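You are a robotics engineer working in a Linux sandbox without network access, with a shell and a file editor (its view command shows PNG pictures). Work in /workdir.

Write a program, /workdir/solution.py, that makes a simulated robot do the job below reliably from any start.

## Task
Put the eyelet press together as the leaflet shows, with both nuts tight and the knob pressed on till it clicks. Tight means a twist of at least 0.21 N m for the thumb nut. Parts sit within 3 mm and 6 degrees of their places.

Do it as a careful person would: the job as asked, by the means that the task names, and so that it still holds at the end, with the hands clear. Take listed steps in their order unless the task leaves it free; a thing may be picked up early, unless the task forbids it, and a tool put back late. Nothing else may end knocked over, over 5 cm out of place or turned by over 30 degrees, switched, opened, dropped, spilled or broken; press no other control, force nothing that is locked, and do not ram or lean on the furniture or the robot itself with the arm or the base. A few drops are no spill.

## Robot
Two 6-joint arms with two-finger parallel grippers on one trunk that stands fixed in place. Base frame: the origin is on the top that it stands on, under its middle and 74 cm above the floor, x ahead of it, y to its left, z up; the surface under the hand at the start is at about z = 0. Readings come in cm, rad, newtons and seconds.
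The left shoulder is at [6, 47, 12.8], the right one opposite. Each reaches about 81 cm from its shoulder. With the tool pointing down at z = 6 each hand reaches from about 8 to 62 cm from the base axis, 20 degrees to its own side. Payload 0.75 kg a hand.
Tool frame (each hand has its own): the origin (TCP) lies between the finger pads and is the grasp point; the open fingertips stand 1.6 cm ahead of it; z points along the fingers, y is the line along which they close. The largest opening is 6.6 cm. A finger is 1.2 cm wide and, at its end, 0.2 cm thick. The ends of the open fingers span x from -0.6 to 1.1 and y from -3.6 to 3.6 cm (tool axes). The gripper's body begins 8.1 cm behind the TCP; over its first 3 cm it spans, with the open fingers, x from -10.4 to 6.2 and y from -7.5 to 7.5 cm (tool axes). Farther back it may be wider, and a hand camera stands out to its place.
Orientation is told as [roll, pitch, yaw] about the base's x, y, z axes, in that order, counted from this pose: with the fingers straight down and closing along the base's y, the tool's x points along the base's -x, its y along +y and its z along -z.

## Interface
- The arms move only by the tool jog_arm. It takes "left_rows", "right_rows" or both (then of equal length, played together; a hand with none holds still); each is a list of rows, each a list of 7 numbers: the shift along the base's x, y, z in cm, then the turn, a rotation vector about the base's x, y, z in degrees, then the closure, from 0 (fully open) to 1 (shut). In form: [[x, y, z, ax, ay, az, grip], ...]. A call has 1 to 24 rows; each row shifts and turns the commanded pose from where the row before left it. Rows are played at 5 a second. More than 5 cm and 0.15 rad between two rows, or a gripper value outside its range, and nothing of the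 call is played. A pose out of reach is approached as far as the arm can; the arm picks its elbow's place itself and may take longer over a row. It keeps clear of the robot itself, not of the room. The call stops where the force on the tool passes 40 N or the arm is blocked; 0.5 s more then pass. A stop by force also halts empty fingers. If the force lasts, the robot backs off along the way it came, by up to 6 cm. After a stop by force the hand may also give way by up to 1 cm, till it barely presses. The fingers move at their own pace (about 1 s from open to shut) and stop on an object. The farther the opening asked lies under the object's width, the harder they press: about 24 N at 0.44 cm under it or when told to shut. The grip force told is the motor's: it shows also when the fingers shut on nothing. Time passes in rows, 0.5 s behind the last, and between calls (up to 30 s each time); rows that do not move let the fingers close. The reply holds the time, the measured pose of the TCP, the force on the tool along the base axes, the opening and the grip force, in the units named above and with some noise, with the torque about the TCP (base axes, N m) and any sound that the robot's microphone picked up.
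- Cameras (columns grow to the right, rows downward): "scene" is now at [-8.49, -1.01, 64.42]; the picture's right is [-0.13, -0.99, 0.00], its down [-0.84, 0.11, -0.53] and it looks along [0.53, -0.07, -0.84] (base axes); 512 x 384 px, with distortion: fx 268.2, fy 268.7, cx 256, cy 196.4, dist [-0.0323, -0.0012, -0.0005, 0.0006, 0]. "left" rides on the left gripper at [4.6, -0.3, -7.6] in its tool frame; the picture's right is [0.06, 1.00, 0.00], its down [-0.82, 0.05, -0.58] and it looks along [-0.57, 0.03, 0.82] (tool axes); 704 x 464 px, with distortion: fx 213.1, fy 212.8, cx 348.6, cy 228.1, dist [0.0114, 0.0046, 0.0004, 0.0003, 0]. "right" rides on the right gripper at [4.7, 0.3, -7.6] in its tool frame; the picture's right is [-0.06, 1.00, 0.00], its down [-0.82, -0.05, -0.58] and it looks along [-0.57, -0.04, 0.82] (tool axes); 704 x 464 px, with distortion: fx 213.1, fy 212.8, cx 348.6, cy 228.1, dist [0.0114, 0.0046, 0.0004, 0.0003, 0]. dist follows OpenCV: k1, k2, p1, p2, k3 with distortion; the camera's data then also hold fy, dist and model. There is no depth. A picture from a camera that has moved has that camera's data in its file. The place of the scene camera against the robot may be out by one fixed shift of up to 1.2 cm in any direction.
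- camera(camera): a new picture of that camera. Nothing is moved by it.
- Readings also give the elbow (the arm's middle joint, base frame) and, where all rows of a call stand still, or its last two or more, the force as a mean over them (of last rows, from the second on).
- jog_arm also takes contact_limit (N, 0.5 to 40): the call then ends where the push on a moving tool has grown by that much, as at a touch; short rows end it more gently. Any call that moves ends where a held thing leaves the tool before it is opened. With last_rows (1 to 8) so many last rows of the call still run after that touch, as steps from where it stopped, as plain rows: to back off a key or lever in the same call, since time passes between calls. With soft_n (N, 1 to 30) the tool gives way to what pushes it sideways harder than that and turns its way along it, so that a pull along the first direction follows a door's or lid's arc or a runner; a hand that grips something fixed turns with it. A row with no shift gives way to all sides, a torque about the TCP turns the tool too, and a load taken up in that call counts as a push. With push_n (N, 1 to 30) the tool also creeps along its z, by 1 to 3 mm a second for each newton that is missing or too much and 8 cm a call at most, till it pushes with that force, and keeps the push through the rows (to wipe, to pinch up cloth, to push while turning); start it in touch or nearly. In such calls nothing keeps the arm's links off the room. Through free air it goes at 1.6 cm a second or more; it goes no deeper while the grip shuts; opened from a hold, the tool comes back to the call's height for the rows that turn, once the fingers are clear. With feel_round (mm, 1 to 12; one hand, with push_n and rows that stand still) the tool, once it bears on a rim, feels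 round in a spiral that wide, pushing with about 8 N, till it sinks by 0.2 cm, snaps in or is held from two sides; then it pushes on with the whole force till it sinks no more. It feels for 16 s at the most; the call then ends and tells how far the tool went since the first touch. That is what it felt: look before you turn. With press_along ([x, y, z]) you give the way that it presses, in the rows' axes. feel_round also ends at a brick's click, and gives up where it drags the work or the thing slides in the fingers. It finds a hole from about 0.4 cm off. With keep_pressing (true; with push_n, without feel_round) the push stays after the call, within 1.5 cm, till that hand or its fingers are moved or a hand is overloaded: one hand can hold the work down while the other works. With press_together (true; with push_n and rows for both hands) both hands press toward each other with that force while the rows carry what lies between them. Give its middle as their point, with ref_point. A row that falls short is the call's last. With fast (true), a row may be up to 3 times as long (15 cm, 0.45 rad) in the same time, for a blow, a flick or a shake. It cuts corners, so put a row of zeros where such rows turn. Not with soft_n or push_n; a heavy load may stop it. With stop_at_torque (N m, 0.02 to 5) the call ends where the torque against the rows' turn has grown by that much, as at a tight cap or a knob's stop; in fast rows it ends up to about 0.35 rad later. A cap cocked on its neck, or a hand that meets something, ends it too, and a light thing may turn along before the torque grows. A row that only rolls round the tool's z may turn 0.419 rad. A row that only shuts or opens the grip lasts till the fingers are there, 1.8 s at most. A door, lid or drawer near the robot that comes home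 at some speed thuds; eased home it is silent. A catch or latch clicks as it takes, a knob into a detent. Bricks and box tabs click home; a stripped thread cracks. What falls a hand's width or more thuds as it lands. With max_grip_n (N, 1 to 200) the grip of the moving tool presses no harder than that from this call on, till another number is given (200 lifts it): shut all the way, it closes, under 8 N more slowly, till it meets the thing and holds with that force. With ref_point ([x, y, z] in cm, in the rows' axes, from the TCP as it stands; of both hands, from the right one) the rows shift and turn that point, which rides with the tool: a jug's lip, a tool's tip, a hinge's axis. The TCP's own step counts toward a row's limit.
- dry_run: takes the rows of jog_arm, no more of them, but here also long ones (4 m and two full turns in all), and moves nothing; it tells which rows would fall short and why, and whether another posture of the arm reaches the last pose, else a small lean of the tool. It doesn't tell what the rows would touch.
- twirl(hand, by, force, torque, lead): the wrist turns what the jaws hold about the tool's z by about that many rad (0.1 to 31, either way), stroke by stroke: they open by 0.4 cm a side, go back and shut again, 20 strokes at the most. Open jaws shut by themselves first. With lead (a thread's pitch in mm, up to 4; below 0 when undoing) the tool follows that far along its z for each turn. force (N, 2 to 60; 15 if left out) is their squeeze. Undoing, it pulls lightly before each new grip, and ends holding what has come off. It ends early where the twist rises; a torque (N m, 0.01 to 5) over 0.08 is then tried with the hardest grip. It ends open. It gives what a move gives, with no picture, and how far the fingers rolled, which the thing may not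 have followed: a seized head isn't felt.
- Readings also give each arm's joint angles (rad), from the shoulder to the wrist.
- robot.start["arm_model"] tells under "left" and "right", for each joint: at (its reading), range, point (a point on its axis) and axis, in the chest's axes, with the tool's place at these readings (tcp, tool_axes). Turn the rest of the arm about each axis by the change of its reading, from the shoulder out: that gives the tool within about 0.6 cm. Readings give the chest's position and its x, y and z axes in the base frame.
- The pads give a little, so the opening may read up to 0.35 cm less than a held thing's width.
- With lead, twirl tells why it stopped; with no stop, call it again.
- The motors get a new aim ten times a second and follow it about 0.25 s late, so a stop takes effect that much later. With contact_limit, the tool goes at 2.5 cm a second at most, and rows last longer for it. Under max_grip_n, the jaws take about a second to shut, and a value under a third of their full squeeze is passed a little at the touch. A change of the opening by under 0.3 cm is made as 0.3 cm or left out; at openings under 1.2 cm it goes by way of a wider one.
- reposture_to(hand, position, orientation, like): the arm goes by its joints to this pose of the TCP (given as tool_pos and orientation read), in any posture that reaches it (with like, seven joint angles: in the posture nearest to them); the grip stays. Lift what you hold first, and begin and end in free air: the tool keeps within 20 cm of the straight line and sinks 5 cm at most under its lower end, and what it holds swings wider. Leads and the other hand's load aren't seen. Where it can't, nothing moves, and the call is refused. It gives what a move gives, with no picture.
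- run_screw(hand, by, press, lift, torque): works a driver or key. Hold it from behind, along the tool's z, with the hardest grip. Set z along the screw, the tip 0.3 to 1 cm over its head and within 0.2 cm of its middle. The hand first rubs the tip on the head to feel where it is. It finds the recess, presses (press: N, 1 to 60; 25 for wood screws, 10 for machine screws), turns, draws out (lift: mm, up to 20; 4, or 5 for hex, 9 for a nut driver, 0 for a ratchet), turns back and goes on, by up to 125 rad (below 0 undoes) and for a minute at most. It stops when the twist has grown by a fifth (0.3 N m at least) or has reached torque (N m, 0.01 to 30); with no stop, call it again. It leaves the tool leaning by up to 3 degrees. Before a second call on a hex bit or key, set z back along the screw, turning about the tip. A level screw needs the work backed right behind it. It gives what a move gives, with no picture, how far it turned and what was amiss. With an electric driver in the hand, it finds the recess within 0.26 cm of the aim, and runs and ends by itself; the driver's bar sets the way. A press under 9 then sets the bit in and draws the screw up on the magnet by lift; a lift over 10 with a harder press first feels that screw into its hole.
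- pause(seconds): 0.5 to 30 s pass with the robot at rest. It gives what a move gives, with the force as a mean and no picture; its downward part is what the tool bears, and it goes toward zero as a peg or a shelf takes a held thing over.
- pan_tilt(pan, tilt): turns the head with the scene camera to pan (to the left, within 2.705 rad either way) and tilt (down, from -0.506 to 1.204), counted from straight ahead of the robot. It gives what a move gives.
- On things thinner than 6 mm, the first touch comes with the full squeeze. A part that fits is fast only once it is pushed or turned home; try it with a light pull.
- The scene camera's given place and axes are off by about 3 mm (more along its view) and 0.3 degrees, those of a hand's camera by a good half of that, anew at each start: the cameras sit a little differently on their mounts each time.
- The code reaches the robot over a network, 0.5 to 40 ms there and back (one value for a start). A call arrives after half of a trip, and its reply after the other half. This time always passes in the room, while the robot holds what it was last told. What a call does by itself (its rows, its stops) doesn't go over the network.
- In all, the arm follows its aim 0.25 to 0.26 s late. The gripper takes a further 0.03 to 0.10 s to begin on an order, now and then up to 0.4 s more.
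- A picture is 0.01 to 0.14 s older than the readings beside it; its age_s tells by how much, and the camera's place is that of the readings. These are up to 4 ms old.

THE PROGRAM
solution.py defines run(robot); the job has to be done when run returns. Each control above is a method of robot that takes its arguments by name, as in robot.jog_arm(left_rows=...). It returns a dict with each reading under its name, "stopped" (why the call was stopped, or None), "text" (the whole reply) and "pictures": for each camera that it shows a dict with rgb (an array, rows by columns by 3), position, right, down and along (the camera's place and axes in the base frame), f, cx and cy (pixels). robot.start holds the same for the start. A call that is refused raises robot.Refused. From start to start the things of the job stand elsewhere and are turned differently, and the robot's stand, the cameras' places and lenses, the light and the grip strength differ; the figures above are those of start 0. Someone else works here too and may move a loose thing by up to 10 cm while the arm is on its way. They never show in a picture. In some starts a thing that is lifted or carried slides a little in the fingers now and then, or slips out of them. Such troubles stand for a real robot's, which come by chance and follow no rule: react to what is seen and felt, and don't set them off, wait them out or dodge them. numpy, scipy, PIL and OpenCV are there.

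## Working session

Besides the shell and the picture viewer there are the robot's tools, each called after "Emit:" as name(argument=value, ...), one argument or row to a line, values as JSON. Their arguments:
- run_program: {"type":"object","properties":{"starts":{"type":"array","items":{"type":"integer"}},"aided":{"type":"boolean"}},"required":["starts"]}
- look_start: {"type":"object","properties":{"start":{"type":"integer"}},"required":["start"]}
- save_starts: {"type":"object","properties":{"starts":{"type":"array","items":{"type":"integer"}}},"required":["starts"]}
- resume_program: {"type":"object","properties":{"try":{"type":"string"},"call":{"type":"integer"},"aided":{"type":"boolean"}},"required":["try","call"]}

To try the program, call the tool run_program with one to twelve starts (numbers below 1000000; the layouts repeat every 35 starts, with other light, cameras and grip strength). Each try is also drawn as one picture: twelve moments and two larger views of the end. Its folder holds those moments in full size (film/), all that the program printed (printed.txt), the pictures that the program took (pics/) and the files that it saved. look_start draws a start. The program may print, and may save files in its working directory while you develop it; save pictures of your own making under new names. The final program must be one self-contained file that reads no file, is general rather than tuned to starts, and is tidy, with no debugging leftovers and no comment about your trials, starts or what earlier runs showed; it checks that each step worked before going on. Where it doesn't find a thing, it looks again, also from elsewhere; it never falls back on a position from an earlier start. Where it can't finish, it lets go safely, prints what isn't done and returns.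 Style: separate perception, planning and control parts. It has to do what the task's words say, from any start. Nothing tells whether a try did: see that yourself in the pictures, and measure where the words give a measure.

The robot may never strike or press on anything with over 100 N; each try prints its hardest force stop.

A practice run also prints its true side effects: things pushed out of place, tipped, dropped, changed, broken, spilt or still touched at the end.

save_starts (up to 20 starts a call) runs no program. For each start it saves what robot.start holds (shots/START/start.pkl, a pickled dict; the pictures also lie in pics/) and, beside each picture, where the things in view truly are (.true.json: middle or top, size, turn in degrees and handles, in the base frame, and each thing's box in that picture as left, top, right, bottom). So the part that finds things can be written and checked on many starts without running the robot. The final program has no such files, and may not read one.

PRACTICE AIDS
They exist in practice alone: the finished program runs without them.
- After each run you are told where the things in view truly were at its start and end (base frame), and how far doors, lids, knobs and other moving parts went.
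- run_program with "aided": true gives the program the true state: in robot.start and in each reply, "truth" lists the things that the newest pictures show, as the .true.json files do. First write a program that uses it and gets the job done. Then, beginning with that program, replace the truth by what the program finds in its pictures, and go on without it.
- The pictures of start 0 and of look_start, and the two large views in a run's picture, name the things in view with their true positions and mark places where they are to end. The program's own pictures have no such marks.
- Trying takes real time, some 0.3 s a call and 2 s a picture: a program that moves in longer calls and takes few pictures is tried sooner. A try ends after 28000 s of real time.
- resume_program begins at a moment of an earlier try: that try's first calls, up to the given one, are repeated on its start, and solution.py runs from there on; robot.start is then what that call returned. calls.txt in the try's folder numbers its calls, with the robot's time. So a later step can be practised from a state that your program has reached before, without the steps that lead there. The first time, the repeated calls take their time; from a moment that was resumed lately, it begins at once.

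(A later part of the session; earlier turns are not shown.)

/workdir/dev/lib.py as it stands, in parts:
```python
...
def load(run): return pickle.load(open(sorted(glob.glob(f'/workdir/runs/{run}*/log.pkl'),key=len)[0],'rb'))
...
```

```bash
cd /workdir && cat dev/lib.py | head -40; cat > /tmp/a.py <<'E'
import pickle,numpy as np,sys,glob
np.set_printoptions(precision=3,suppress=True,linewidth=200)
log=pickle.load(open(glob.glob('runs/'+sys.argv[1]+'*/log.pkl')[0],'rb'))
for e in log:
    if e['call']=='jog_arm' and int(sys.argv[2])<=e['n']<=int(sys.argv[3]):
        k=[k for k in e['kw'] if k.endswith('rows')][0]; h=k[:-5]; rows=np.array(e['kw'][k]); r=e['r']
        print(e['n'],h,'t %.1f'%r['time_s'],'az',np.radians(rows[:,5]).round(3),'g',rows[-1,6].round(2),'q5',r[h+'_joint angles'][6],'M',r[h+'_moment'],'F',r[h+'_ft_force'],r[h+'_opening'],r[h+'_grip_force'],r[h+'_tool_pos'])
E
python3 /tmp/a.py 032 405 433;  python3 /tmp/a.py 032 518 546
```

```text
import glob,pickle,json,time,sys,os
for _f in sorted(glob.glob('/workdir/src/[a-y]_*.py')): exec(compile(open(_f).read(),_f,'exec'))
from PIL import Image
from scipy.spatial.transform import Rotation as Rot
np.set_printoptions(precision=2,suppress=True,linewidth=200)
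def tp(r,h): return pose(r[h+'_tool_pos'],Rot.from_euler('xyz',r[h+'_orientation']).as_matrix()@POINTING_DOWN)
def draw(view,bodies,scenery=(),sc=2,crop=None,at=None,flip=True):
    im=cv2.resize(view.rgb,None,fx=sc,fy=sc,interpolation=cv2.INTER_CUBIC)
    for k,b in enumerate(bodies):
        o=Outline(view,[b],list(bodies)+list(scenery),max(1.5,6/sc))
        if not len(o): continue
        for p in (o.in_picture()[0]+0.5)*sc-0.5: cv2.circle(im,(int(round(p[0])),int(round(p[1]))),1 if sc>1.6 else 0,(255,0,255) if k==0 else (0,255,0),-1)
    if crop:
        c=view.project(bodies[0].middle if at is None else at)*sc; im=cv2.getRectSubPix(im,crop,(float(c[0]),float(c[1])))
    return np.ascontiguousarray(im[::-1,::-1]) if flip and view.size[0]==704 else im
def label(im,t):
    im=np.ascontiguousarray(im); cv2.putText(im,t,(3,14),0,.5,(0,0,0),3); cv2.putText(im,t,(3,14),0,.5,(255,255,0),1); return im
def sheet(ims,cols,name='a'):
    h=max(i.shape[0] for i in ims); w=max(i.shape[1] for i in ims); M=np.zeros((h*((len(ims)+cols-1)//cols),w*min(cols,len(ims)),3),np.uint8)
    for k,i in enumerate(ims): M[h*(k//cols):h*(k//cols)+i.shape[0],w*(k%cols):w*(k%cols)+i.shape[1]]=i
    Image.fromarray(M).save(f'/workdir/view/{name}.png')
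def load(run): return pickle.load(open(sorted(glob.glob(f'/workdir/runs/{run}*/log.pkl'),key=len)[0],'rb'))
def unpic(e):
    p=dict(next(iter(e['r']['pictures'].values()))); p['rgb']=cv2.imdecode(p['rgb'],-1); return p
KINDS={k.name:k for k in (EDGE_GUIDE,BOTTOM_DIE,SPRING,RAM,TOP_DIE,HEAD,NUT,PLUNGER,LEVER,PIN,KNOB)}
LK=[Linkage(1),Linkage(-1)]
def survey_set(d):
    log=pickle.load(open(d+'/log.pkl','rb')); s=int(d.split('start')[1]); views=[]
    for e in log:
        if e['call']=='camera': last=e
        if e.get('tag')=='bed': B=e['pose']; sc=unpic(last)
        if e.get('tag')=='view':
            i=int(e['arm']=='right'); bod=[LK[k].bodies(*e['arms'][k]) for k in (0,1)]
            v=View(unpic(last),e['pose'],e['mount'],bod[i][:2]+bod[i][4:]+bod[1-i]+[MAST]); v.name=e['arm']; views.append(v)
    th=json.load(open(f'/workdir/shots/{s%35}/pics/000_scene.true.json'))['things']; bd=[t for t in th if t['name']=='bottom die'][0]['centre']; W=B@inv(pose([bd[0]-3,bd[1]-16,.9]))
    truth=[(KINDS[t['name']],apply(W,t['centre']),t['tilt'],t['yaw']) for t in th if t['name'] in KINDS]
    return s,B,sc,views,truth
SURVEYS=sorted(glob.glob('/workdir/runs/01[56]_*'))
def unpic(e):
    p=dict(next(iter(e['r']['pictures'].values()))); p['rgb']=cv2.imdecode(p['rgb'],-1)
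405 left t 567.7 az [ 0.011 -0.206 -0.206] g 1.0 q5 -0.389 M [0.05, 0.08, 0.06] F [-1.0, 0.9, -0.2] 2.52 23.9 [24.09, 3.24, 16.35]
406 left t 568.8 az [ 0.011 -0.206 -0.206] g 1.0 q5 -0.784 M [-0.05, 0.01, 0.07] F [0.1, 2.3, -2.7] 2.52 24.2 [24.11, 3.24, 16.34]
407 left t 570.0 az [ 0.017 -0.208 -0.208] g 1.0 q5 -1.182 M [0.04, 0.05, 0.07] F [0.5, -1.0, 1.0] 2.52 24.2 [24.14, 3.21, 16.34]
408 left t 571.1 az [ 0.019 -0.209 -0.209] g 1.0 q5 -1.583 M [-0.03, 0.04, 0.06] F [0.2, -0.7, -1.1] 2.52 23.7 [24.16, 3.17, 16.35]
409 left t 572.2 az [ 0.018 -0.209 -0.209] g 1.0 q5 -1.976 M [0.05, 0.08, 0.2] F [0.7, -2.8, 2.1] 2.52 24.2 [24.18, 3.15, 16.35]
410 left t 573.3 az [ 0.025 -0.212 -0.212] g 1.0 q5 -2.377 M [0.11, -0.07, 0.28] F [2.8, -4.7, -0.3] 2.59 23.6 [24.39, 3.08, 16.32]
411 left t 574.3 az [0.] g 0.41 q5 -2.388 M [-0.02, 0.01, 0.09] F [0.9, -1.2, 0.4] 3.89 0.1 [24.36, 3.08, 16.32]
412 left t 576.2 az [0.013 0.398 0.398 0.398 0.398 0.398 0.398] g 0.41 q5 -0.01 M [0.08, -0.01, -0.04] F [0.1, 0.1, -0.2] 3.89 0.0 [24.12, 3.15, 16.5]
413 left t 577.1 az [-0.006  0.002] g 0.41 q5 -0.002 M [0.06, -0.03, -0.02] F [-0.1, -0.9, 1.0] 3.89 0.1 [24.1, 3.08, 16.26]
414 left t 578.1 az [0.] g 1.0 q5 -0.002 M [-0.05, -0.11, -0.01] F [-0.9, 2.4, 2.1] 2.65 24.2 [24.13, 3.09, 16.07]
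415 left t 579.0 az [ 0.002 -0.058] g 1.0 q5 -0.04 M [-0.13, 0.01, 0.31] F [-0.3, 1.9, -7.2] 2.66 24.7 [24.11, 3.13, 16.07]
416 left t 579.9 az [ 0.021 -0.081] g 1.0 q5 -0.099 M [0.11, 0.02, 0.3] F [-0.9, -0.6, 0.6] 2.7 23.8 [24.12, 3.12, 16.07]
417 left t 580.9 az [ 0.021 -0.081] g 1.0 q5 -0.159 M [-0.05, 0.05, 0.28] F [-1.9, 3.2, -3.8] 2.72 23.9 [24.08, 3.17, 16.07]
418 left t 581.8 az [ 0.021 -0.081] g 1.0 q5 -0.222 M [0.06, -0.04, 0.23] F [-1.0, -2.1, -0.7] 2.72 24.0 [24.1, 3.1, 16.08]
419 left t 582.7 az [ 0.018 -0.078] g 1.0 q5 -0.281 M [-0.02, 0.02, 0.19] F [-0.4, -1.7, -1.0] 2.7 24.2 [24.09, 3.11, 16.08]
420 left t 583.6 az [ 0.019 -0.079] g 1.0 q5 -0.344 M [-0.02, 0.04, 0.15] F [0.3, -2.0, -0.8] 2.68 24.4 [24.09, 3.12, 16.09]
421 left t 584.5 az [ 0.016 -0.076] g 1.0 q5 -0.407 M [-0.04, 0.04, -0.01] F [0.6, -2.3, -0.7] 2.65 23.8 [24.09, 3.15, 16.09]
422 left t 585.5 az [0.] g 0.41 q5 -0.412 M [-0.03, -0.03, 0.01] F [1.3, -1.9, 0.4] 3.94 0.0 [24.09, 3.07, 16.0]
423 left t 586.6 az [0.008 0.206 0.206] g 0.41 q5 -0.01 M [0.03, -0.02, -0.05] F [-1.1, -0.5, -0.9] 3.94 0.0 [24.0, 3.11, 16.02]
424 left t 587.5 az [-0.003  0.009] g 0.41 q5 -0.002 M [0.02, 0.04, -0.02] F [1.7, -5.4, -0.7] 3.94 0.0 [24.04, 3.1, 16.03]
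425 left t 588.5 az [0.] g 1.0 q5 -0.002 M [0.13, -0.03, 0.01] F [1.8, -6.2, 0.0] 2.65 24.1 [24.13, 3.11, 16.05]
426 left t 589.4 az [-0.007 -0.058] g 1.0 q5 -0.04 M [-0.11, -0.04, 0.3] F [-1.7, 3.4, -1.1] 2.66 24.3 [24.11, 3.14, 16.06]
427 left t 590.3 az [ 0.021 -0.081] g 1.0 q5 -0.101 M [0.06, 0.03, 0.32] F [-0.9, -0.3, -0.2] 2.68 23.7 [24.11, 3.15, 16.06]
428 left t 591.2 az [ 0.019 -0.079] g 1.0 q5 -0.162 M [0.1, -0.02, 0.27] F [-1.2, -1.3, -0.3] 2.72 24.4 [24.13, 3.08, 16.06]
429 left t 592.2 az [ 0.018 -0.078] g 1.0 q5 -0.22 M [-0.05, 0.0, 0.23] F [-1.2, 0.9, 0.0] 2.72 24.0 [24.11, 3.14, 16.07]
430 left t 593.1 az [ 0.021 -0.081] g 1.0 q5 -0.284 M [0.04, 0.02, 0.15] F [0.5, -4.2, 0.5] 2.72 24.2 [24.13, 3.06, 16.07]
431 left t 594.0 az [ 0.016 -0.075] g 1.0 q5 -0.346 M [-0.06, 0.03, 0.14] F [-1.5, -0.8, -0.1] 2.68 24.0 [24.11, 3.1, 16.08]
432 left t 595.0 az [ 0.014 -0.074] g 1.0 q5 -0.407 M [-0.12, 0.09, 0.06] F [-1.3, 0.5, -1.7] 2.66 24.0 [24.11, 3.14, 16.08]
433 left t 595.9 az [0.] g 0.41 q5 -0.412 M [0.0, 0.05, 0.05] F [1.1, -0.4, -0.7] 3.85 0.1 [24.14, 3.16, 16.09]
518 right t 727.7 az [ 0.004 -0.234 -0.234 -0.234 -0.234 -0.234 -0.234] g 1.0 q5 -1.414 M [-0.12, 0.11, 0.06] F [-0.2, 1.2, 2.3] 2.52 24.1 [24.24, -9.21, 16.25]
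519 right t 729.7 az [ 0.014 -0.235 -0.235 -0.235 -0.235 -0.235 -0.235] g 1.0 q5 -0.012 M [0.03, -0.09, 0.08] F [1.5, 0.9, -0.1] 2.52 23.7 [24.29, -9.19, 16.23]
520 right t 731.7 az [ 0.012 -0.235 -0.235 -0.235 -0.235 -0.235 -0.235] g 1.0 q5 1.384 M [-0.11, -0.06, 0.07] F [0.0, 1.2, 1.1] 2.52 24.0 [24.3, -9.26, 16.2]
521 right t 733.6 az [ 0.015 -0.236 -0.236 -0.236 -0.236 -0.236 -0.236] g 1.0 q5 2.768 M [0.18, 0.23, 0.46] F [6.0, 11.9, -0.7] 2.45 24.2 [24.27, -8.5, 16.22]
522 right t 734.7 az [0.] g 0.41 q5 2.791 M [-0.04, 0.04, 0.07] F [0.4, 2.5, -0.5] 3.94 0.0 [24.11, -9.07, 16.24]
523 right t 736.9 az [0.008 0.399 0.399 0.399 0.399 0.399 0.399 0.399] g 0.41 q5 0.014 M [-0.01, -0.02, -0.02] F [2.4, 4.1, 0.4] 3.94 0.0 [24.29, -9.19, 16.0]
524 right t 737.8 az [-0.008  0.011] g 0.41 q5 -0.009 M [-0.03, -0.01, -0.06] F [0.3, 1.5, -1.1] 3.94 0.1 [24.34, -9.33, 16.24]
525 right t 738.7 az [ 0.004 -0.001] g 0.41 q5 -0.002 M [0.04, -0.03, 0.04] F [-1.3, -3.1, -0.7] 3.94 0.0 [24.12, -9.23, 16.28]
526 right t 739.6 az [-0.007 -0.005] g 0.41 q5 -0.002 M [0.07, -0.04, -0.03] F [-2.0, -4.0, -1.9] 3.94 0.0 [24.3, -9.35, 16.27]
527 right t 740.7 az [0.003 0.009] g 0.41 q5 0.0 M [-0.07, -0.01, 0.04] F [-0.1, -3.1, -0.3] 3.94 0.2 [24.34, -9.22, 16.25]
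528 right t 741.6 az [0.] g 1.0 q5 0.0 M [0.05, 0.05, 0.01] F [-0.9, -2.9, 2.0] 2.68 23.5 [24.3, -9.18, 16.25]
529 right t 742.5 az [-0.004 -0.06 ] g 1.0 q5 0.047 M [0.04, -0.01, 0.31] F [0.3, -0.2, -2.4] 2.72 24.0 [24.28, -9.23, 16.24]
530 right t 743.4 az [ 0.013 -0.073] g 1.0 q5 0.099 M [0.02, 0.0, 0.26] F [1.5, 1.5, 0.4] 2.72 24.1 [24.29, -9.22, 16.24]
531 right t 744.4 az [ 0.021 -0.081] g 1.0 q5 0.168 M [-0.04, 0.03, 0.22] F [1.2, 1.8, 0.0] 2.72 23.7 [24.28, -9.26, 16.24]
532 right t 745.3 az [ 0.012 -0.072] g 1.0 q5 0.22 M [-0.01, 0.04, 0.17] F [0.7, 0.8, 1.2] 2.68 24.2 [24.29, -9.24, 16.24]
533 right t 746.2 az [ 0.019 -0.079] g 1.0 q5 0.288 M [0.07, 0.04, 0.08] F [1.0, 2.5, 0.4] 2.66 24.2 [24.31, -9.24, 16.24]
534 right t 747.1 az [ 0.012 -0.072] g 1.0 q5 0.351 M [-0.06, 0.02, 0.11] F [1.9, 2.6, 2.9] 2.63 23.6 [24.3, -9.25, 16.24]
535 right t 748.1 az [ 0.009 -0.069] g 1.0 q5 0.41 M [0.02, -0.03, -0.03] F [1.0, -0.1, -0.4] 2.56 24.0 [24.26, -9.3, 16.24]
536 right t 749.0 az [0.] g 0.41 q5 0.415 M [-0.06, -0.05, 0.05] F [0.8, 0.5, 0.7] 3.85 0.1 [24.25, -9.29, 16.25]
537 right t 750.1 az [0.005 0.207 0.207] g 0.41 q5 0.003 M [-0.05, 0.01, -0.03] F [0.2, 1.5, 1.2] 3.85 0.1 [24.3, -9.19, 16.24]
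538 right t 751.0 az [0.] g 1.0 q5 0.0 M [0.02, 0.05, 0.02] F [0.8, 1.8, 1.2] 2.68 24.2 [24.31, -9.2, 16.24]
539 right t 752.2 az [ 0.   -0.06] g 1.0 q5 0.044 M [-0.11, 0.01, 0.27] F [1.0, 1.2, 1.5] 2.7 24.4 [24.3, -9.24, 16.24]
540 right t 753.1 az [ 0.016 -0.076] g 1.0 q5 0.101 M [-0.02, 0.06, 0.2] F [2.1, 1.7, 2.5] 2.72 23.4 [24.33, -9.19, 16.24]
541 right t 754.0 az [ 0.019 -0.079] g 1.0 q5 0.162 M [0.08, -0.04, 0.18] F [-1.5, -0.8, 0.0] 2.72 24.0 [24.28, -9.27, 16.24]
542 right t 755.0 az [ 0.018 -0.078] g 1.0 q5 0.222 M [-0.01, 0.01, 0.17] F [1.5, 1.8, 1.0] 2.68 24.3 [24.29, -9.26, 16.24]
543 right t 755.9 az [ 0.018 -0.078] g 1.0 q5 0.286 M [-0.04, 0.04, 0.1] F [3.1, 2.1, 2.6] 2.66 24.1 [24.3, -9.25, 16.24]
544 right t 756.8 az [ 0.014 -0.074] g 1.0 q5 0.353 M [0.02, -0.04, 0.02] F [0.1, 0.8, 3.4] 2.59 24.1 [24.26, -9.3, 16.23]
545 right t 757.7 az [ 0.007 -0.067] g 1.0 q5 0.408 M [-0.07, -0.01, 0.04] F [0.5, 1.2, 2.9] 2.56 24.0 [24.24, -9.3, 16.23]
546 right t 758.7 az [0.] g 0.41 q5 0.412 M [0.06, 0.01, 0.02] F [0.3, -0.9, -0.3] 3.85 0.0 [24.24, -9.31, 16.23]
```

```bash
cd /workdir && ls runs/032_start0 runs | head -80; cat runs/032_start0/printed.txt
```

```text
runs:
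002_start1
004_start0
005_start0
006_start0
007_start0
008_start0
009_start0
010_start0
010_start1
010_start4
011_start4
012_start4
013_start4
014_start0
015_start9
016_start1
016_start12
016_start13
016_start18
016_start2
016_start24
016_start26
016_start31
016_start33
016_start34
016_start4
016_start7
017_start0
017_start1
017_start2
018_start0
019_start0
020_start0
020_start1
021_start0
022_start0
023_start0
023_start8
024_start0
024_start8
025_start0
026_start0
027_start0
028_start0
029_start0
030_start0
031_start1
031_start12
031_start14
031_start17
031_start2
031_start26
031_start30
031_start34
031_start4
031_start5
031_start7
031_start9
032_start0

runs/032_start0:
calls.txt
film
film.png
log.pkl
pics
printed.txt
solution.py
trace.txt
thumb nut twisted to 0.26 N m
thumb nut twisted to 0.24 N m
The eyelet press is put together.
```

```bash
cd /workdir && cat > /tmp/b.py <<'E'
import pickle,numpy as np,sys,glob
for d in sorted(glob.glob('runs/031_*')):
    log=pickle.load(open(d+'/log.pkl','rb'))
    g=[max(e['r']['left_grip_force'],e['r']['right_grip_force']) for e in log if e['call']=='jog_arm']
    g=[x for x in g if x>10]
    print(d,'grip %.1f'%np.median(g),open(d+'/printed.txt').read().replace('thumb nut twisted to','').replace('\n',' ')[:60])
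    L=[l for l in open(d+'/trace.txt') if 'stroke' in l or 'STEP' in l]
    for i,l in enumerate(L):
        if 'STEP' in l and i and 'stroke' in L[i-1]:
            for m in L[i-2:i]: print('    ',' '.join(m.split()[1:])[7:130])
E
python3 /tmp/b.py
```

```text
runs/031_start1 grip 33.0 the edge guide would not go in; trying again the edge guide 
runs/031_start12 grip 33.0 the right arm stopped: stopped in row 3 (right hand): the he
     [0.51 0.6 0.58 0.57 0.53 0.36 0.65] True [0.09 0.18 0.04]
     [0.32 0.51 0.53 0.53 0.52 0.52 0.32] False [-0.03 0.24 0.17]
     [0.55 0.66 0.57 0.6 0.51 0.51 0.28] True [-0.24 -0.01 -0.08]
     [0.35 0.53 0.62 0.57 0.55 0.49 0.49] False [-0.19 -0.13 0.05]
runs/031_start14 grip 30.0 the edge guide is not where it was; trying again  0.39 N m  
     [ 0.19 -0.05 0.12 0.05 0.13 0.24 0.42] False [0.02 0.15 0.01]
     [ 0.21 -0.03 0.07 -0.01 0.06 0.23 0.45] False [0.06 0.03 0.04]
     [0.24 0.18 0. 0.04 0.09 0.26 0.45] False [-0.06 -0.09 -0.08]
     [0.22 0.1 0.14 0.1 0.06 0.22 0.41] False [-0.06 -0.12 0.09]
runs/031_start17 grip 33.0 the right arm stopped: stopped in row 3 (right hand): the he
     [0.48 0.45 0.41 0.39 0.4 0.59 0.73] False [ 0.13 0.11 -0.11]
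     [0.6 0.53 0.47 0.51 0.44 0.41 0.53] False [0.02 0.27 0.11]
     [ 0.16 0.13 -0.09 -0. 0.04 0.14 0.38] False [-0.07 -0.03 0.02]
     [ 0.17 0.17 0.07 0.02 -0.09 0.13 0.42] False [0.07 0.01 0.27]
runs/031_start2 grip 30.0 the right arm stopped: stopped in row 4 (right hand): the he
     [0.43 0.34 0.39 0.29] True [-0.04 0.15 0.05]
     [0.49 0.46 0.4 0.34] True [-0.03 0.11 0.08]
     [ 0.19 0.15 0.09 -0.07 -0.04 0.17 0.32] False [-0.08 0.04 0.13]
     [ 0.18 0.2 0.08 -0.03 -0.07 0.13 0.29] False [-0.04 0.05 0.09]
runs/031_start26 grip 28.0  0.28 N m  0.40 N m the lever knob is not where it was; tryi
     [ 0.17 0.11 -0.03 0.03 0.01 0.12 0.36] False [-0.04 0.09 -0.04]
     [0.16 0.17 0.03 0.03 0.03 0.14 0.31] False [-0.03 0.06 -0.01]
     [0.47 0.43 0.4 0.45 0.4 0.33] True [-0.19 -0.21 0.1 ]
     [0.41 0.41 0.45 0.46 0.38 0.19] True [-0.17 -0.06 -0.06]
runs/031_start30 grip 33.0  0.52 N m the thumb nut stuck 0.7 cm short; trying again the
     [0.44 0.52 0.53 0.52 0.49 0.53 0.48] False [ 0.01 0.38 -0.11]
     [0.1 0.25 0.44 0.59 0.53 0.51 0.53] False [0.02 0.29 0.14]
runs/031_start34 grip 28.0 the fingers missed the bottom die; trying again  0.30 N m  0
     [ 0.18 0.14 0.08 0.03 -0. 0.12 0.37] False [ 0.04 -0.01 -0.02]
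     [ 0.15 0.14 0.08 0.05 -0. 0.14 0.31] False [-0.03 -0.09 0.03]
     [0.46 0.41 0.44 0.44 0.39 0.33 0.62] True [-0.16 -0.02 0.04]
     [0.5 0.41 0.49 0.43 0.39 0.1 0.56] True [-0.21 -0.09 -0.01]
runs/031_start4 grip 33.0 the return spring does not sit in its place; trying again th
     [ 0.13 0.04 -0.05 0.14 0.29 0.44 0.52] False [-0.05 0.05 -0.09]
     [0.17 0.15 0.04 0.06 0.14 0.35 0.45] False [-0.02 0.23 -0.05]
     [0.21 0.19 0.09 0.04 0.06 0.23 0.4 ] False [-0.02 -0.06 -0.01]
     [ 0.17 0.16 -0.08 0.03 -0.05 0.18 0.41] False [ 0.01 -0.01 0.01]
runs/031_start5 grip 31.0 the right arm stopped: stopped in row 1 (right hand): the he
     [0.17 0.09 0.07 0.04 0.06 0.28 0.43] False [ 0.06 0.07 -0.09]
     [0.16 0.06 0.09 0.05 0.04 0.22 0.36] False [0.03 0.07 0.01]
     [ 0.18 0.12 -0.07 0.03 0.08 0.26 0.43] False [-0. -0.2 0.09]
     [0.19 0.18 0.06 0.07 0.04 0.29 0.46] False [ 0.04 -0.16 -0.12]
runs/031_start7 grip 33.0 the right arm stopped: stopped in row 4 (right hand): the he
     [0.6 0.56 0.62 0.62 0.59 0.55] True [0.05 0.11 0.05]
     [0.4 0.53 0.51 0.53 0.55 0.47] True [-0.01 0.25 -0.24]
     [0.66 0.6 0.59 0.5 0.54 0.52 0.36] True [-0.11 -0.03 0.1 ]
     [0.54 0.63 0.58 0.6 0.51 0.5 0.42] False [-0.18 0.01 0.09]
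runs/031_start9 grip 27.0 the right arm stopped: stopped in row 5 (right hand): the he
     [0.44 0.38 0.44 0.43 0.45 0.38] True [ 0.03 0.19 -0.02]
     [0.44 0.48 0.47 0.46 0.43 0.29 0.62] True [ 0.05 0.24 -0.08]
     [ 0.22 -0.04 0.12 0.08 0.04 0.16 0.28] False [-0.17 -0.08 -0.01]
     [ 0.2 0.13 0.08 0.03 -0.16 0.12 0.35] False [0.05 0.05 0.16]
```

```bash
cd /workdir && cat src/e_world.py
```

```text
# ======================================================================================
# Perception, second half: what lies where.
# ======================================================================================

# Tints as log(red / green) and log(blue / green), once the board has been scaled to BOARD_RGB.
BOARD_RGB = np.array([190, 155, 110])
PALETTE = {
    "bench": [(0.18, -0.31), (0.3, -0.5), (-0.24, -0.17), (-0.08, -0.28)],
    "brass": [(0.03, -0.55), (0.25, -0.9), (0.45, -1.3)],
    "orange": [(0.55, -0.65)],
    "red": [(0.9, -0.15)],
    "blue": [(-0.27, 0.25)],
    "grey": [(0.03, -0.08)],
}
COLOURS = list(PALETTE)
BENCH_X, BENCH_Y = (-37, 35), (-58, 58)     # where parts are looked for, in the frame of the bed


class ColourMap:
    """A view at half size: each pixel's colour in the palette, and whether known things explain it."""

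    def __init__(self, view, board, scenery):
        self.view = view
        image = view.image[::2, ::2]
        wood = list(itertools.product(np.arange(*BOARD_X), np.arange(*BOARD_Y), [0.05]))
        wood = apply(board.pose, wood)
        wood = image[self.pixels(wood[view.shows(wood, scenery)])]
        rgb = image * (BOARD_RGB / np.median(wood + 1, 0) if len(wood) else 1) + 8
        tints = np.log(rgb[..., ::2] / rgb[..., 1:2])
        self.colour = np.argmin([np.min([norm(tints - tint, axis=2) for tint in PALETTE[name]], 0)
                                 for name in COLOURS], 0)
        self.brightness = rgb[..., 1]
        self.ground = view.on_level(2.0 * np.dstack(np.indices(self.colour.shape)[::-1]), 0)
        known = (TABLE.distance(self.ground) > 0.1) | ~view.shows(self.ground, [])
        self.explained = known.reshape(self.colour.shape)
        for body in scenery:
            self.explain(body)

    def pixels(self, points):
        """The rows and columns where points appear."""
        return tuple(np.rint(self.view.project(points) / 2).astype(int).T[::-1])

    def _covered(self, body, grow):
        return body.hides(self.view.eye, self.ground, grow).reshape(self.colour.shape)

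    def _coloured_like(self, body):
        return np.isin(COLOURS, body.colours)[self.colour]

    def explain(self, body):
        if body.colours:
            self.explained |= self._covered(body, 0.3 + body.berth) & self._coloured_like(body)

    def compare(self, body):
        """The share of the pixels just outside a body that have its colour, and its brightness."""
        inside, coloured = self._covered(body, 0.1), self._coloured_like(body) & ~self.explained
        rim = self._covered(body, 0.45) & ~inside
        return (rim & coloured).sum() / (rim.sum() + 1), self.brightness[inside & coloured]


class Space:
    """The cells of the space above the bench in which the views agree on an unexplained colour."""

    PITCH = 0.5

    def __init__(self, maps, board, scenery):
        ticks = [np.arange(*span, self.PITCH) for span in (BENCH_X, BENCH_Y, (-0.6, 18))]
        self.board, self.frame = board, board.pose @ pose([each[0] for each in ticks])
        self.size = [len(each) for each in ticks]
        x, y, z = np.meshgrid(*ticks, indexing="ij", sparse=True)
        cells = np.argwhere((z < 7) | (abs(x) < 7) & (abs(y) < 11))
        points = apply(self.frame, self.PITCH * cells)
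        votes, news = np.zeros((2, len(points), len(COLOURS)), np.int8)
        for each in maps:
            seen = np.flatnonzero(votes[:, 0] <= len(maps) / 3)
            seen = seen[each.view.shows(points[seen], scenery)]
            pixels = each.pixels(points[seen])
            votes[seen, each.colour[pixels]] += 1
            news[seen, each.colour[pixels]] += ~each.explained[pixels]
        agreed = (votes >= 0.6 * votes.sum(1, keepdims=True)) & (news >= 2)
        filled = agreed[:, 1:].any(1)
        self.cells, self.colours = cells[filled], np.array(COLOURS)[agreed[filled].argmax(1)]
        for body in scenery:
            self.remove(body, 0.25)

    def points(self, cells):
        return apply(self.frame, self.PITCH * cells)

    def remove(self, body, margin):
        kept = body.distance(self.points(self.cells)) > margin
        self.cells, self.colours = self.cells[kept], self.colours[kept]

    def blobs(self, colours):
        """Groups of cells of some colours that hang together and have the first one among them."""
        chosen = np.isin(self.colours, colours)
        cells, first = self.cells[chosen], self.colours[chosen] == colours[0]
        plan = np.zeros(self.size[:2], np.uint8)
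        plan[cells[:, 0], cells[:, 1]] = 1
        plan = cv2.dilate(plan, None, iterations=len(colours) - 1)
        labels = cv2.connectedComponents(plan)[1][cells[:, 0], cells[:, 1]]
        return [cells[labels == label] for label in np.flatnonzero(np.bincount(labels[first]) >= 4)]

    def _best_place(self, kind, at, blob):
        """The pose shifted level to where the part takes in most of a blob, and how much that is."""
        strides = np.array([1024 * 128, 128, 1])
        middle = np.array([512, 512, 64])
        own = np.rint(apply(inv(self.frame) @ at, kind.filling) / self.PITCH).astype(int)
        shifts = ((blob + middle) @ strides)[:, None] - own @ strides
        shifts, counts = np.unique(np.r_[shifts[shifts % 128 == 64], middle @ strides], return_counts=True)
        best = shifts[counts >= 0.9 * counts.max(), None] // strides % (2 * middle) - middle
        shift = best[norm(best - best.mean(0), axis=1).argmin()]
        return counts.max(), shifted(at, self.frame[:3, :3] @ (self.PITCH * shift))

    def placements(self, kind, blob, effort):
        """Rough poses of a part in a blob: on the bench, or as high as the blob's top."""
        points = self.points(blob)
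        x, y, _ = points.mean(0)
        floor = BOARD_TOP * (self.board.distance(np.array([[x, y, BOARD_TOP / 2]]))[0] < 0)
        for rest in kind.rests:
            raised = points[:, 2].max() - np.ptp(kind.shape.corners @ rest[2])
            for level in (floor, raised) if raised > floor + 0.5 else (floor,):
                places = [self._best_place(kind, kind.resting(R, np.array([x, y, level])), blob)
                          for R in kind.attitudes(rest, 15)]
                for count, at in sorted(places, key=lambda place: -place[0])[:4 * effort]:
                    if count * effort > 0.14 * len(kind.filling):
                        yield at


def levelled(part, rests, degrees):
    """The pose of a part that is within so many degrees of a way of resting, set true; else its own."""
    up = part.pose[2, :3]
    level = max((rest[2] @ turn for rest in rests for turn in part.kind.turns), key=lambda way: way @ up)
    turn = swing(level, up) if angle_between(level, up) < degrees * DEG else np.eye(3)
    return part.pose @ pose(part.shape.middle - turn @ part.shape.middle, turn)


def guess(part, at, shift, turn):
    """A pose with its covariance, for a part that may shift, and turn about its middle."""
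    return at, spread_in(pose(apply(at, part.shape.middle)), at, shift, turn)


class Inventory:
    """Tells which part lies where, from views all over the bench."""

    SURE, LIKELY = 0.85, 0.62
    # Each kind comes before those that could be mistaken for a piece of it.
    ORDER = [HEAD, RAM, KNOB, EDGE_GUIDE, LEVER, BOTTOM_DIE, PIN, NUT, TOP_DIE, SPRING, PLUNGER]

    def __init__(self, world, views, fixed):
        self.world, self.fixed = world, fixed
        self.maps = [ColourMap(view, world.board, fixed) for view in views]
        self.space = Space(self.maps, world.board, fixed)

    def place_parts(self):
        loose = sorted(self.world.loose, key=lambda part: self.ORDER.index(part.kind))
        earlier = [(part.kind, part.pose) for part in loose if part.pose is not None]
        for part in loose:
            part.pose = None
        for effort, needed in ((1, self.SURE), (3, self.LIKELY)):
            for part in loose:
                if part.pose is None:
                    self._find(part, [at for kind, at in earlier if kind is part.kind], effort, needed)

    def _fit(self, part, at, shift, turn):
        middle = apply(at, part.shape.middle)
        maps = sorted(self.maps, key=lambda each: norm(each.view.eye - middle))
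        maps = list(itertools.islice((m for m in maps if m.view.shows(middle[None], [])[0]), 4))
        views = [each.view for each in maps]
        return self.world.refit(part, views, guess(part, at, shift, turn)), part.pose, maps

    def _flaws(self, part, maps):
        """What tells against a fit: it overlaps other things, leaves a rim over, or has the wrong shade."""
        filling = apply(part.pose, part.kind.filling)
        others = {*self.fixed, *self.world.things} - {part, self.world.board}
        overlap = sum((other.distance(filling) < 0).mean() for other in others)
        spills, shades = zip(*(each.compare(part) for each in maps))
        low, high = part.kind.looks.brightness
        shades = np.concatenate(shades)
        wrong_shade = ((shades > low) & (shades < high)).sum() <= len(shades) / 2
        return overlap + 1.3 * np.mean(spills) + 0.2 * wrong_shade

    def _best(self, part, fits, count):
        rated = [(0.0, None)] * count
        for likeness, part.pose, maps in sorted(fits, key=lambda fit: -fit[0]):
            if likeness > rated[-1][0]:
                rated.append((likeness - self._flaws(part, maps), part.pose))
                rated = sorted(rated, key=lambda fit: -fit[0])[:count]
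        return [fit for fit in rated if fit[0] > 0]

    def _search(self, part, guesses):
        best = self._best(part, [self._fit(part, at, (0.4, 0.4, 0.3), (3, 3, 10)) for at in guesses], 4)
        best += self._best(part, [self._fit(part, at, 0.2, 6) for _, at in best], 1)
        return max(best, key=lambda fit: fit[0], default=(0, None))

    def _find(self, part, earlier, effort, needed):
        score, at = self._search(part, earlier)
        if score < 0.95:
            fresh = [at for blob in self.space.blobs(part.colours)
                     for at in self.space.placements(part.kind, blob, effort)]
            score, at = self._search(part, earlier + fresh)
        part.pose = at if score > needed else None
        if score > needed:
            self._settle(part)
            self.space.remove(part, 0.6)
            for each in self.maps:
                each.explain(part)

    def _settle(self, part):
        """Take a part to rest in one of its usual ways, unless the views tell otherwise."""
        likeness, free, _ = self._fit(part, part.pose, 0.1, 2)
        at = levelled(part, part.kind.rests[:3], 9)
        if not np.allclose(at, free):
            low = apply(at, part.shape.corners)[:, 2].min()
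            floor = next((z for z in (0, BOARD_TOP) if abs(z - low) < 0.3), low)
            at = shifted(at, (floor - low) * EZ)
            if self._fit(part, at, (0.2, 0.2, 0.03), (0.1, 0.1, 4))[0] > likeness - 0.08:
                part.tilt_doubt = 0.35
                return
        part.pose, part.tilt_doubt = free, 2.0


class World:
    """What is known of the work place. The bed fixes the frame, even if its board slides."""

    def __init__(self):
        self.bed = self.board = self.leaflet = self.surroundings = None
        self.parts = [Part(step.kind) for step in LEAFLET]
        self.seated = []

    @property
    def fixture(self):
        return [self.bed, self.board, *self.seated]

    @property
    def loose(self):
        return [part for part in self.parts if part not in self.seated]

    @property
    def things(self):
        return [self.bed, self.board, self.leaflet, *(p for p in self.parts if p.pose is not None)]

    def place_bed(self, at):
        self.bed = Body(bed_shape(), at, colours=("blue",))
        self.board = Body(board_shape(), at, colours=())
        self.leaflet = Body(leaflet_shape(), at @ pose([24.1, 0, -BOARD_TOP]), 0.8, COLOURS[1:])
        self.surroundings = Body(surroundings_shape(), at, 0.5, COLOURS[1:])

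    def _move_bed(self, view, at):
        """Stand the bed level at a pose, taking along a view that has been placed against it."""
        at = pose([*at[:2, 3], BOARD_TOP], rot(yaw_of(at) * EZ))
        view.pose = at @ inv(self.bed.pose) @ view.pose
        self.place_bed(at)

    def locate_bed(self, view):
        """Find bed and leaflet in an overview; the mast's foot tells where the camera truly is."""
        red, green, blue = np.moveaxis(view.image + 5, 2, 0)
        fits = []
        for ratio in (1.3, 1.15, 1.0):
            mask = np.uint8((blue > 1.17 * ratio * red) & (blue > ratio * green))
            _, _, stats, middles = cv2.connectedComponentsWithStats(mask)
            for middle in middles[stats[:, cv2.CC_STAT_AREA] > 300]:
                bed = Body(bed_shape(), pose(view.on_level(middle, BOARD_TOP + BED_TOP)[0] - BED_TOP * EZ))
                fit = Alignment(bed, [view], [bed], [], spread((1.5, 1.5, 0.6), (0.3, 0.3, 5)))
                fits.append((fit.search().refine().agreement, bed.pose))
        agreement, at = max(fits, key=lambda fit: fit[0], default=(0, None))
        if agreement < 0.5:
            return False
        self.place_bed(at)
        self.register(view, spread_in(at, view.pose, 0.3, (0.3, 0.3, 1)))
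        self._move_bed(view, camera_pose(view.picture) @ inv(view.pose) @ at)
        mast = Body(MAST.shape, pose())
        Alignment(mast, [view], [mast], [], spread((0.8, 0.8, 0.05), 0.1), 1.5).search().refine()
        self._move_bed(view, inv(mast.pose) @ self.bed.pose)
        self.fit_leaflet([view], 4)
        return True

    def fit_leaflet(self, views, aside):
        doubt = spread((0.5, aside, 0.05), (0.1, 0.1, 2))
        Alignment(self.leaflet, views, [self.leaflet], self.fixture, doubt).search().refine()

    def fix(self, part):
        """Count a part as seated; it is then known well enough to be passed closely."""
        self.seated.append(part)
        part.berth = self.bed.berth

    def host(self, step):
        return next((part for part in self.seated if part.kind is step.host), None)

    def seat(self, step):
        """Where a step's part belongs, given how its host sits."""
        if step.host is None:
            return self.bed.pose @ step.seat
        hosts_seat = next(earlier.seat for earlier in LEAFLET if earlier.kind is step.host)
        return self.host(step).pose @ inv(hosts_seat) @ step.seat

    def review_seat(self, step, views):
        """The same, after a new look at the host."""
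        if host := self.host(step):
            self.refit(host, views, (host.pose, spread(0.03, 0.2)), (host.pose, spread(0.1, 3)))
        return self.seat(step)

    def register(self, view, doubt):
        """Refine a view's pose on the bed, the board and the seated parts."""
        return Alignment(view, [view], self.fixture, self.things, doubt, 4).search().refine()

    def refit(self, part, views, *guesses):
        """Fit a part from guesses, each a pose and its covariance; later ones have to be clearly better.

        Returns its likeness: about 1 where the views bear out as many of its edges as they usually do.
        """
        part.pose = guesses[0][0]
        if part.kind is SPRING:
            views = views + [view.stripes(part) for view in views]
        fits = []
        for part.pose, covariance in guesses:
            fit = Alignment(part, views, [part], self.things, covariance, 2).search().refine()
            fits.append((fit.agreement - 0.07 * bool(fits), fit.agreement, part.pose))
        _, agreement, part.pose = max(fits, key=lambda fit: fit[0])
        return agreement / part.kind.looks.clarity
```

```bash
cd /workdir && cat src/f_plan.py
```

```text
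# ======================================================================================
# Planning: clear routes, grasps, and where the free hand watches from.
# ======================================================================================

class Mishap(Exception):
    """A step went otherwise than planned."""


class Obstacles:
    """Things to keep clear of. Room is the gap beyond a thing's berth, told up to AMPLE."""

    AMPLE = 3.0

    def __init__(self, bodies):
        self.bodies = bodies
        self.skeletons = [body.skeleton for body in bodies]
        self.reach = np.array([[body.berth + self.AMPLE] for body in bodies])
        self.low = np.array([points.min(0) for points in self.skeletons]) - self.reach
        self.high = np.array([points.max(0) for points in self.skeletons]) + self.reach

    def room(self, movers):
        """The room that the movers have at each obstacle."""
        room = np.full(len(self.bodies), self.AMPLE)
        for mover in movers:
            points = mover.skeleton
            low, high = points.min(0), points.max(0)
            for i in np.flatnonzero(((high > self.low) & (low < self.high)).all(1)):
                body, theirs = self.bodies[i], self.skeletons[i]
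                ours = points[((points > self.low[i]) & (points < self.high[i])).all(1)]
                theirs = theirs[((theirs > low - self.reach[i]) & (theirs < high + self.reach[i])).all(1)]
                for solid, near in ((body, ours), (mover, theirs)):
                    if len(near):
                        room[i] = min(room[i], solid.distance(near).min() - body.berth)
        return room

    def room_for_arm(self, linkage, tool, opening, load=None):
        """The same for an arm, with its own upper arm last. The load's pose is in tool axes."""
        *movers, upper_arm, _ = linkage.bodies(tool, opening)
        own = upper_arm.distance(np.vstack([body.corners for body in movers[:3]])).min() - 2.0
        if load:
            movers.append(Body(load.shape, tool @ load.pose))
        return np.r_[self.room(movers), min(own, self.AMPLE)]


def between(A, B, share):
    return nudged(A, share * gap(A, B))


def drawn_in(linkage, tool, reach):
    """The tool pose drawn level toward the shoulder till the wrist is within reach of it."""
    wrist = tool[:3, 3] - linkage.HAND * tool[:3, 2] - linkage.shoulder
    excess = norm(wrist[:2]) - math.sqrt(max(reach ** 2 - wrist[2] ** 2, 20.0 ** 2))
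    return shifted(tool, -max(excess, 0) * unit(wrist * [1, 1, 0]))


class Router:
    """Finds a clear way for one arm, as one tool pose for each row; slower where it is tight."""

    MARGIN = 1.2

    def __init__(self, linkage, obstacles, opening, load):
        self.linkage, self.obstacles, self.opening, self.load = linkage, obstacles, opening, load

    def room(self, tool):
        return self.obstacles.room_for_arm(self.linkage, tool, self.opening, self.load).min()

    def _escape(self, tool):
        """The end of the roomiest short straight move out of a tight place."""
        def roominess(end):
            rooms = [self.room(between(tool, end, share)) for share in (0.15, 0.35, 0.6, 1)]
            return min(rooms) + 0.2 * rooms[-1] - 0.05 * self.linkage.strain(end)

        directions = [tipped(azimuth, EZ) @ tipped(slant) @ EZ
                      for azimuth in range(0, 360, 45) for slant in (35, 70)]
        return max((shifted(tool, 4.5 * way) for way in (EZ, -tool[:3, 2], *directions)), key=roominess)

    def _ways_out(self, tool):
        ways, firsts = [], [[tool], [tool, shifted(tool, -5 * tool[:3, 2])]]
        if self.room(tool) < self.MARGIN:
            firsts.append([tool, self._escape(tool)])
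        for first in firsts:
            ways.append(first)
            for height in (10, 16, 22, 28, 34):
                rise = height - first[-1][2, 3]
                if rise > 1:
                    high = drawn_in(self.linkage, shifted(first[-1], rise * EZ), 58.5)
                    ways.append(first + [high])
        return ways + [way + [drawn_in(self.linkage, way[-1], 44)] for way in ways
                       if way[-1][2, 3] > 15]

    def _length(self, A, B):
        step = gap(A, B)
        return norm(step[:3]) + 10 * norm(step[3:])

    def _leg(self, A, B, needed):
        """The poses from A to B, or None if they come too near to something."""
        qa, qb = self.linkage.joints(A), self.linkage.joints(B)
        straight = norm(gap(A, B)[3:]) < 0.1 and abs(qa[0] - qb[0]) < 0.3
        shares = np.linspace(0, 1, 9)

        def at(share):
            return between(A, B, share) if straight else self.linkage.tool(qa + share * (qb - qa))

        steps = [gap(*pair) for pair in itertools.pairwise(map(at, shares))]
        lengths = np.cumsum([0] + [max(norm(s[:3]), 32 * norm(s[3:])) + 1e-6 for s in steps])
        poses, done, room = [], 0.0, self.room(A)
        while done < lengths[-1]:
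            done += np.clip(1.0 + 1.3 * room, 1.0, 3.6 if self.load else 4.4)
            tool = at(np.interp(done, lengths, shares))
            room = self.room(tool)
            if room < needed(tool):
                return None
            poses.append(tool)
        return poses

    def route(self, start, goal):
        ends = [(start, min(self.room(start), 0.1)), (goal, self.room(goal))]

        def needed(tool):
            return min(self.MARGIN, *(room - 0.15 + 0.1 * max(self._length(end, tool) - 4, 0)
                                      for end, room in ends))

        outs, ins = ([way for way in self._ways_out(end)
                      if all(self.linkage.strain(T) < np.inf for T in way[1:])]
                     for end in (start, goal))
        options = [list(itertools.pairwise(a + b[::-1])) for a in outs for b in ins]
        legs = {}
        for option in sorted(options, key=lambda pairs: sum(self._length(*p) + 1 for p in pairs)):
            keys = [A.tobytes() + B.tobytes() for A, B in option]
            if any(legs.get(key, []) is None for key in keys):
                continue
            for key, (A, B) in zip(keys, option):
                legs[key] = legs.get(key) or self._leg(A, B, needed)
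                if legs[key] is None:
                    break
            else:
                return [tool for key in keys for tool in legs[key]]
        return None


PAD = np.array([0.2, 0, FINGERTIP])     # the point between the fingertips, in tool axes
LOOK_FROM = 4.5                         # how far short of a grasp the hand takes its last look
LIFT = 1.5                              # how far a part is lifted straight up, at least
HOVER = 2.0                             # how far short of its first gate a part arrives


def backed(tool, distance):
    return shifted(tool, -distance * tool[:3, 2])


@dataclass(eq=False)
class Grasp:
    tool: np.ndarray    # in the part's frame
    width: float
    cost: float

    @property
    def wide(self):
        return self.width + 1.1

    @property
    def loose(self):
        return self.width + 0.7


@lru_cache(maxsize=None)
def grasps_of(kind):
    itself, grasps = Obstacles([Body(kind.shape, pose(), 0)]), []
    bites = ((0.3, 0.5), (0.7, 0.0), (1.2, 0.15))
    for (height, closing, width), aside, degrees, (bite, cost) in itertools.product(
            kind.holds, kind.asides, range(-180, 180, 10), bites):
        along = tipped(degrees, closing) @ (-EZ if abs(closing[2]) < 0.5 else EX)
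        R = np.c_[np.cross(closing, along), closing, along]
        tool = pose(height * EZ + aside * EY - R @ (PAD - bite * EZ), R)
        bodies = [*fingers_at(tool, width + 0.1), *fingers_at(backed(tool, 2), width + 0.4),
                  Body(GRIPPER, backed(tool, -1.5))]
        if itself.room(bodies).min() > 0:
            grasps.append(Grasp(tool, width, cost + 0.3 * aside ** 2))
    return grasps


def squared_up(part, tool, grasp):
    """The pose in which the pads leave a part as they close on it."""
    at = part.nearest_twin(part.pose, tool @ inv(grasp.tool))
    pads = at @ grasp.tool @ pose(EZ)
    aside = (tool[:3, 3] - pads[:3, 3]) @ tool[:3, 1]
    squared = nudged(pads, np.r_[aside * tool[:3, 1], rotvec(swing(pads[:3, 1], tool[:3, 1]))])
    return squared @ inv(pads) @ at


class Station:
    """A pose in which a part rests, with what it costs to hold it there in each way."""

    def __init__(self, kind, at, hands, grasps=None):
        self.pose, self.grasps = at, grasps or grasps_of(kind)
        self.hands = hands      # for each hand its linkage and its obstacles
        self.tools = np.array([[at @ S @ g.tool for S in kind.symmetries] for g in self.grasps])
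        self.costs = np.full((len(hands), *self.tools.shape[:2]), np.inf)
        for grasp, twin in np.argwhere(self.tools[:, :, 2, 2] < -0.3):
            tool = self.tools[grasp, twin]
            lean = math.acos(min(-tool[2, 2], 1))
            for hand, (linkage, _) in enumerate(hands):
                self.costs[hand, grasp, twin] = linkage.strain(tool) + lean ** 2
        self.checked = set()

    def check(self, hand, grasp):
        """Look into the best twin for a hand and grasp; False if that changes its cost."""
        way = hand, grasp, self.costs[hand, grasp].argmin()
        if way in self.checked:
            return True
        self.checked.add(way)
        self.costs[way] += self.trouble(*self.hands[hand], self.grasps[grasp], self.tools[way[1:]])
        return False

    def tool(self, hand, grasp):
        return self.tools[grasp, self.costs[hand, grasp].argmin()]

    def trouble(self, linkage, obstacles, grasp, tool):
        worst = 0.0
        for at in (tool, backed(tool, 2), backed(tool, LOOK_FROM), shifted(tool, LIFT * EZ)):
            room = obstacles.room_for_arm(linkage, at, grasp.wide).min()
            if room < 0:
                return np.inf
            worst = max(worst, 0.5 * linkage.strain(at) + 2 * max(0.4 - room, 0))
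        return worst


class Seat(Station):
    """A part's place in the press."""

    def __init__(self, step, at, hands):
        super().__init__(step.kind, at, hands)
        self.step, self.axis = step, at[:3, 2]

    def shortfall(self, linkage, obstacles, grasp, tool):
        """How far short of the seat the fingers have to let go."""
        def clear(short):
            at = shifted(tool, short * self.axis)
            return obstacles.room_for_arm(linkage, at, grasp.loose).min() > 0

        shorts = np.arange(self.step.snug, self.step.drop + 0.01, 0.2)
        return next(filter(clear, shorts)) if clear(shorts[-1]) else np.inf

    def trouble(self, linkage, obstacles, grasp, tool):
        short = self.shortfall(linkage, obstacles, grasp, tool)
        if short == np.inf:
            return np.inf
        worst = 0.0
        for at in (backed(shifted(tool, short * self.axis), 2),
                   shifted(tool, (self.step.gates[0] + HOVER) * self.axis)):
            if obstacles.room_for_arm(linkage, at, grasp.loose).min() < 0:
                return np.inf
            worst = max(worst, linkage.strain(at))
        return 0.5 * worst + short


def free_places(kind, rests, bed, obstacles):
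    """Poses in which a part can be set down on the board, clear of everything else."""
    places = []
    for x, y in itertools.product((-8, 2, 12), (-31, -22, -14, -6, 6, 14, 22, 31)):
        for rotation in (R for rest in rests for R in kind.attitudes(rest, 45)):
            at = kind.resting(rotation, apply(bed.pose, [x, y, 0]))
            if obstacles.room([Body(kind.shape, shifted(at, 0.8 * EZ))]).min() > 0.6:
                places.append(at)
    return places


@dataclass(eq=False)
class Move:
    """Taking a part and leaving it elsewhere."""

    hand: int
    grasp: Grasp
    take: np.ndarray    # the tool's poses
    leave: np.ndarray
    target: Station


def first_move(sources, stops, seat, regrasps):
    """The first move of the cheapest way from a source to the seat with so many regrasps at stops."""
    grasp_costs = np.array([grasp.cost for grasp in seat.grasps])
    best = {station: station.costs.min(2) for station in (*sources, *stops, seat)}
    for _ in range(6000):
        layers = [sources, *[stops] * regrasps, [seat]]
        arrived, trail = np.zeros(1), []
        for here, there in itertools.pairwise(layers):
            taking, leaving = (np.array([best[s] + grasp_costs / 2 for s in layer]).reshape(len(layer), -1)
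                               for layer in (here, there))
            holding = arrived[:, None] + taking
            total = holding.min(0) + leaving
            arrived = total.min(1)
            trail.append((here, there, holding.argmin(0), total.argmin(1)))
        if arrived[0] == np.inf:
            return None
        index, sound = 0, True
        for here, there, came_from, held_by in reversed(trail):
            way = divmod(held_by[index], len(grasp_costs))
            target, index = there[index], came_from[held_by[index]]
            for station in (target, here[index]):
                sound &= station.check(*way)
                best[station][way] = station.costs[way].min()
        if sound:
            take, leave = sources[index].tool(*way), target.tool(*way)
            return Move(way[0], seat.grasps[way[1]], take, leave, target)
    return None


def easiest_stop(stops, hand):
    """The best of some stations for a hand that can only keep its one grasp."""
    while stops := [stop for stop in stops if stop.costs[hand].min() < np.inf]:
        stop = min(stops, key=lambda each: each.costs[hand].min())
        if stop.check(hand, 0):
            return stop
    return None


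class HoleSearch:
    """Where to try next for a hole that may lie a little off the place where it was seen."""

    DOUBT, CAPTURE = 0.08, 0.07

    def __init__(self, axis):
        ticks = np.linspace(-0.24, 0.24, 13)
        self.places = np.array(list(itertools.product(ticks, ticks, [0]))) @ swing(EZ, axis).T
        self.axis = axis
        self.belief = self._near(np.zeros(3), self.DOUBT)

    def _near(self, offset, width):
        return np.exp(-(np.cross(self.places - offset, self.axis) ** 2).sum(1) / (2 * width ** 2))

    def best(self):
        return max(self.places, key=lambda place: self.belief @ self._near(place, self.CAPTURE))

    def missed_at(self, offset):
        self.belief *= 1 - 0.9 * self._near(offset, self.CAPTURE)


def gazing(eye, target, mount):
    """The tool pose whose camera is at eye and has the target just beyond the fingertips."""
    sight = unit(target - eye)
    across = unit(np.cross(EZ, sight))
    along = tipped(22, across) @ sight
    R = np.c_[np.cross(across, along), across, along]
    return pose(eye - R @ mount[:3, 3], R)


def vantages(arm, obstacles, target, merit):
    """Tool poses from which to watch a target, the best first; merit rates a pose from 0 to 1."""
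    options = [(-0.25, arm.pose)]
    for azimuth, pitch, distance in itertools.product(range(0, 360, 15), (12, 25, 40, 55), (16, 20, 26)):
        eye = target + distance * tipped(azimuth, EZ) @ tipped(-pitch) @ EX
        tool = gazing(eye, target, arm.mount)
        options.append((0.1 * arm.linkage.strain(tool), tool))
    rated = [(merit(tool) * (1 - cost), tool) for cost, tool in options if cost < 0.6]
    for _, tool in sorted(rated, key=lambda option: -option[0]):
        if obstacles.room_for_arm(arm.linkage, tool, arm.opening).min() > 1.0:
            yield tool
```

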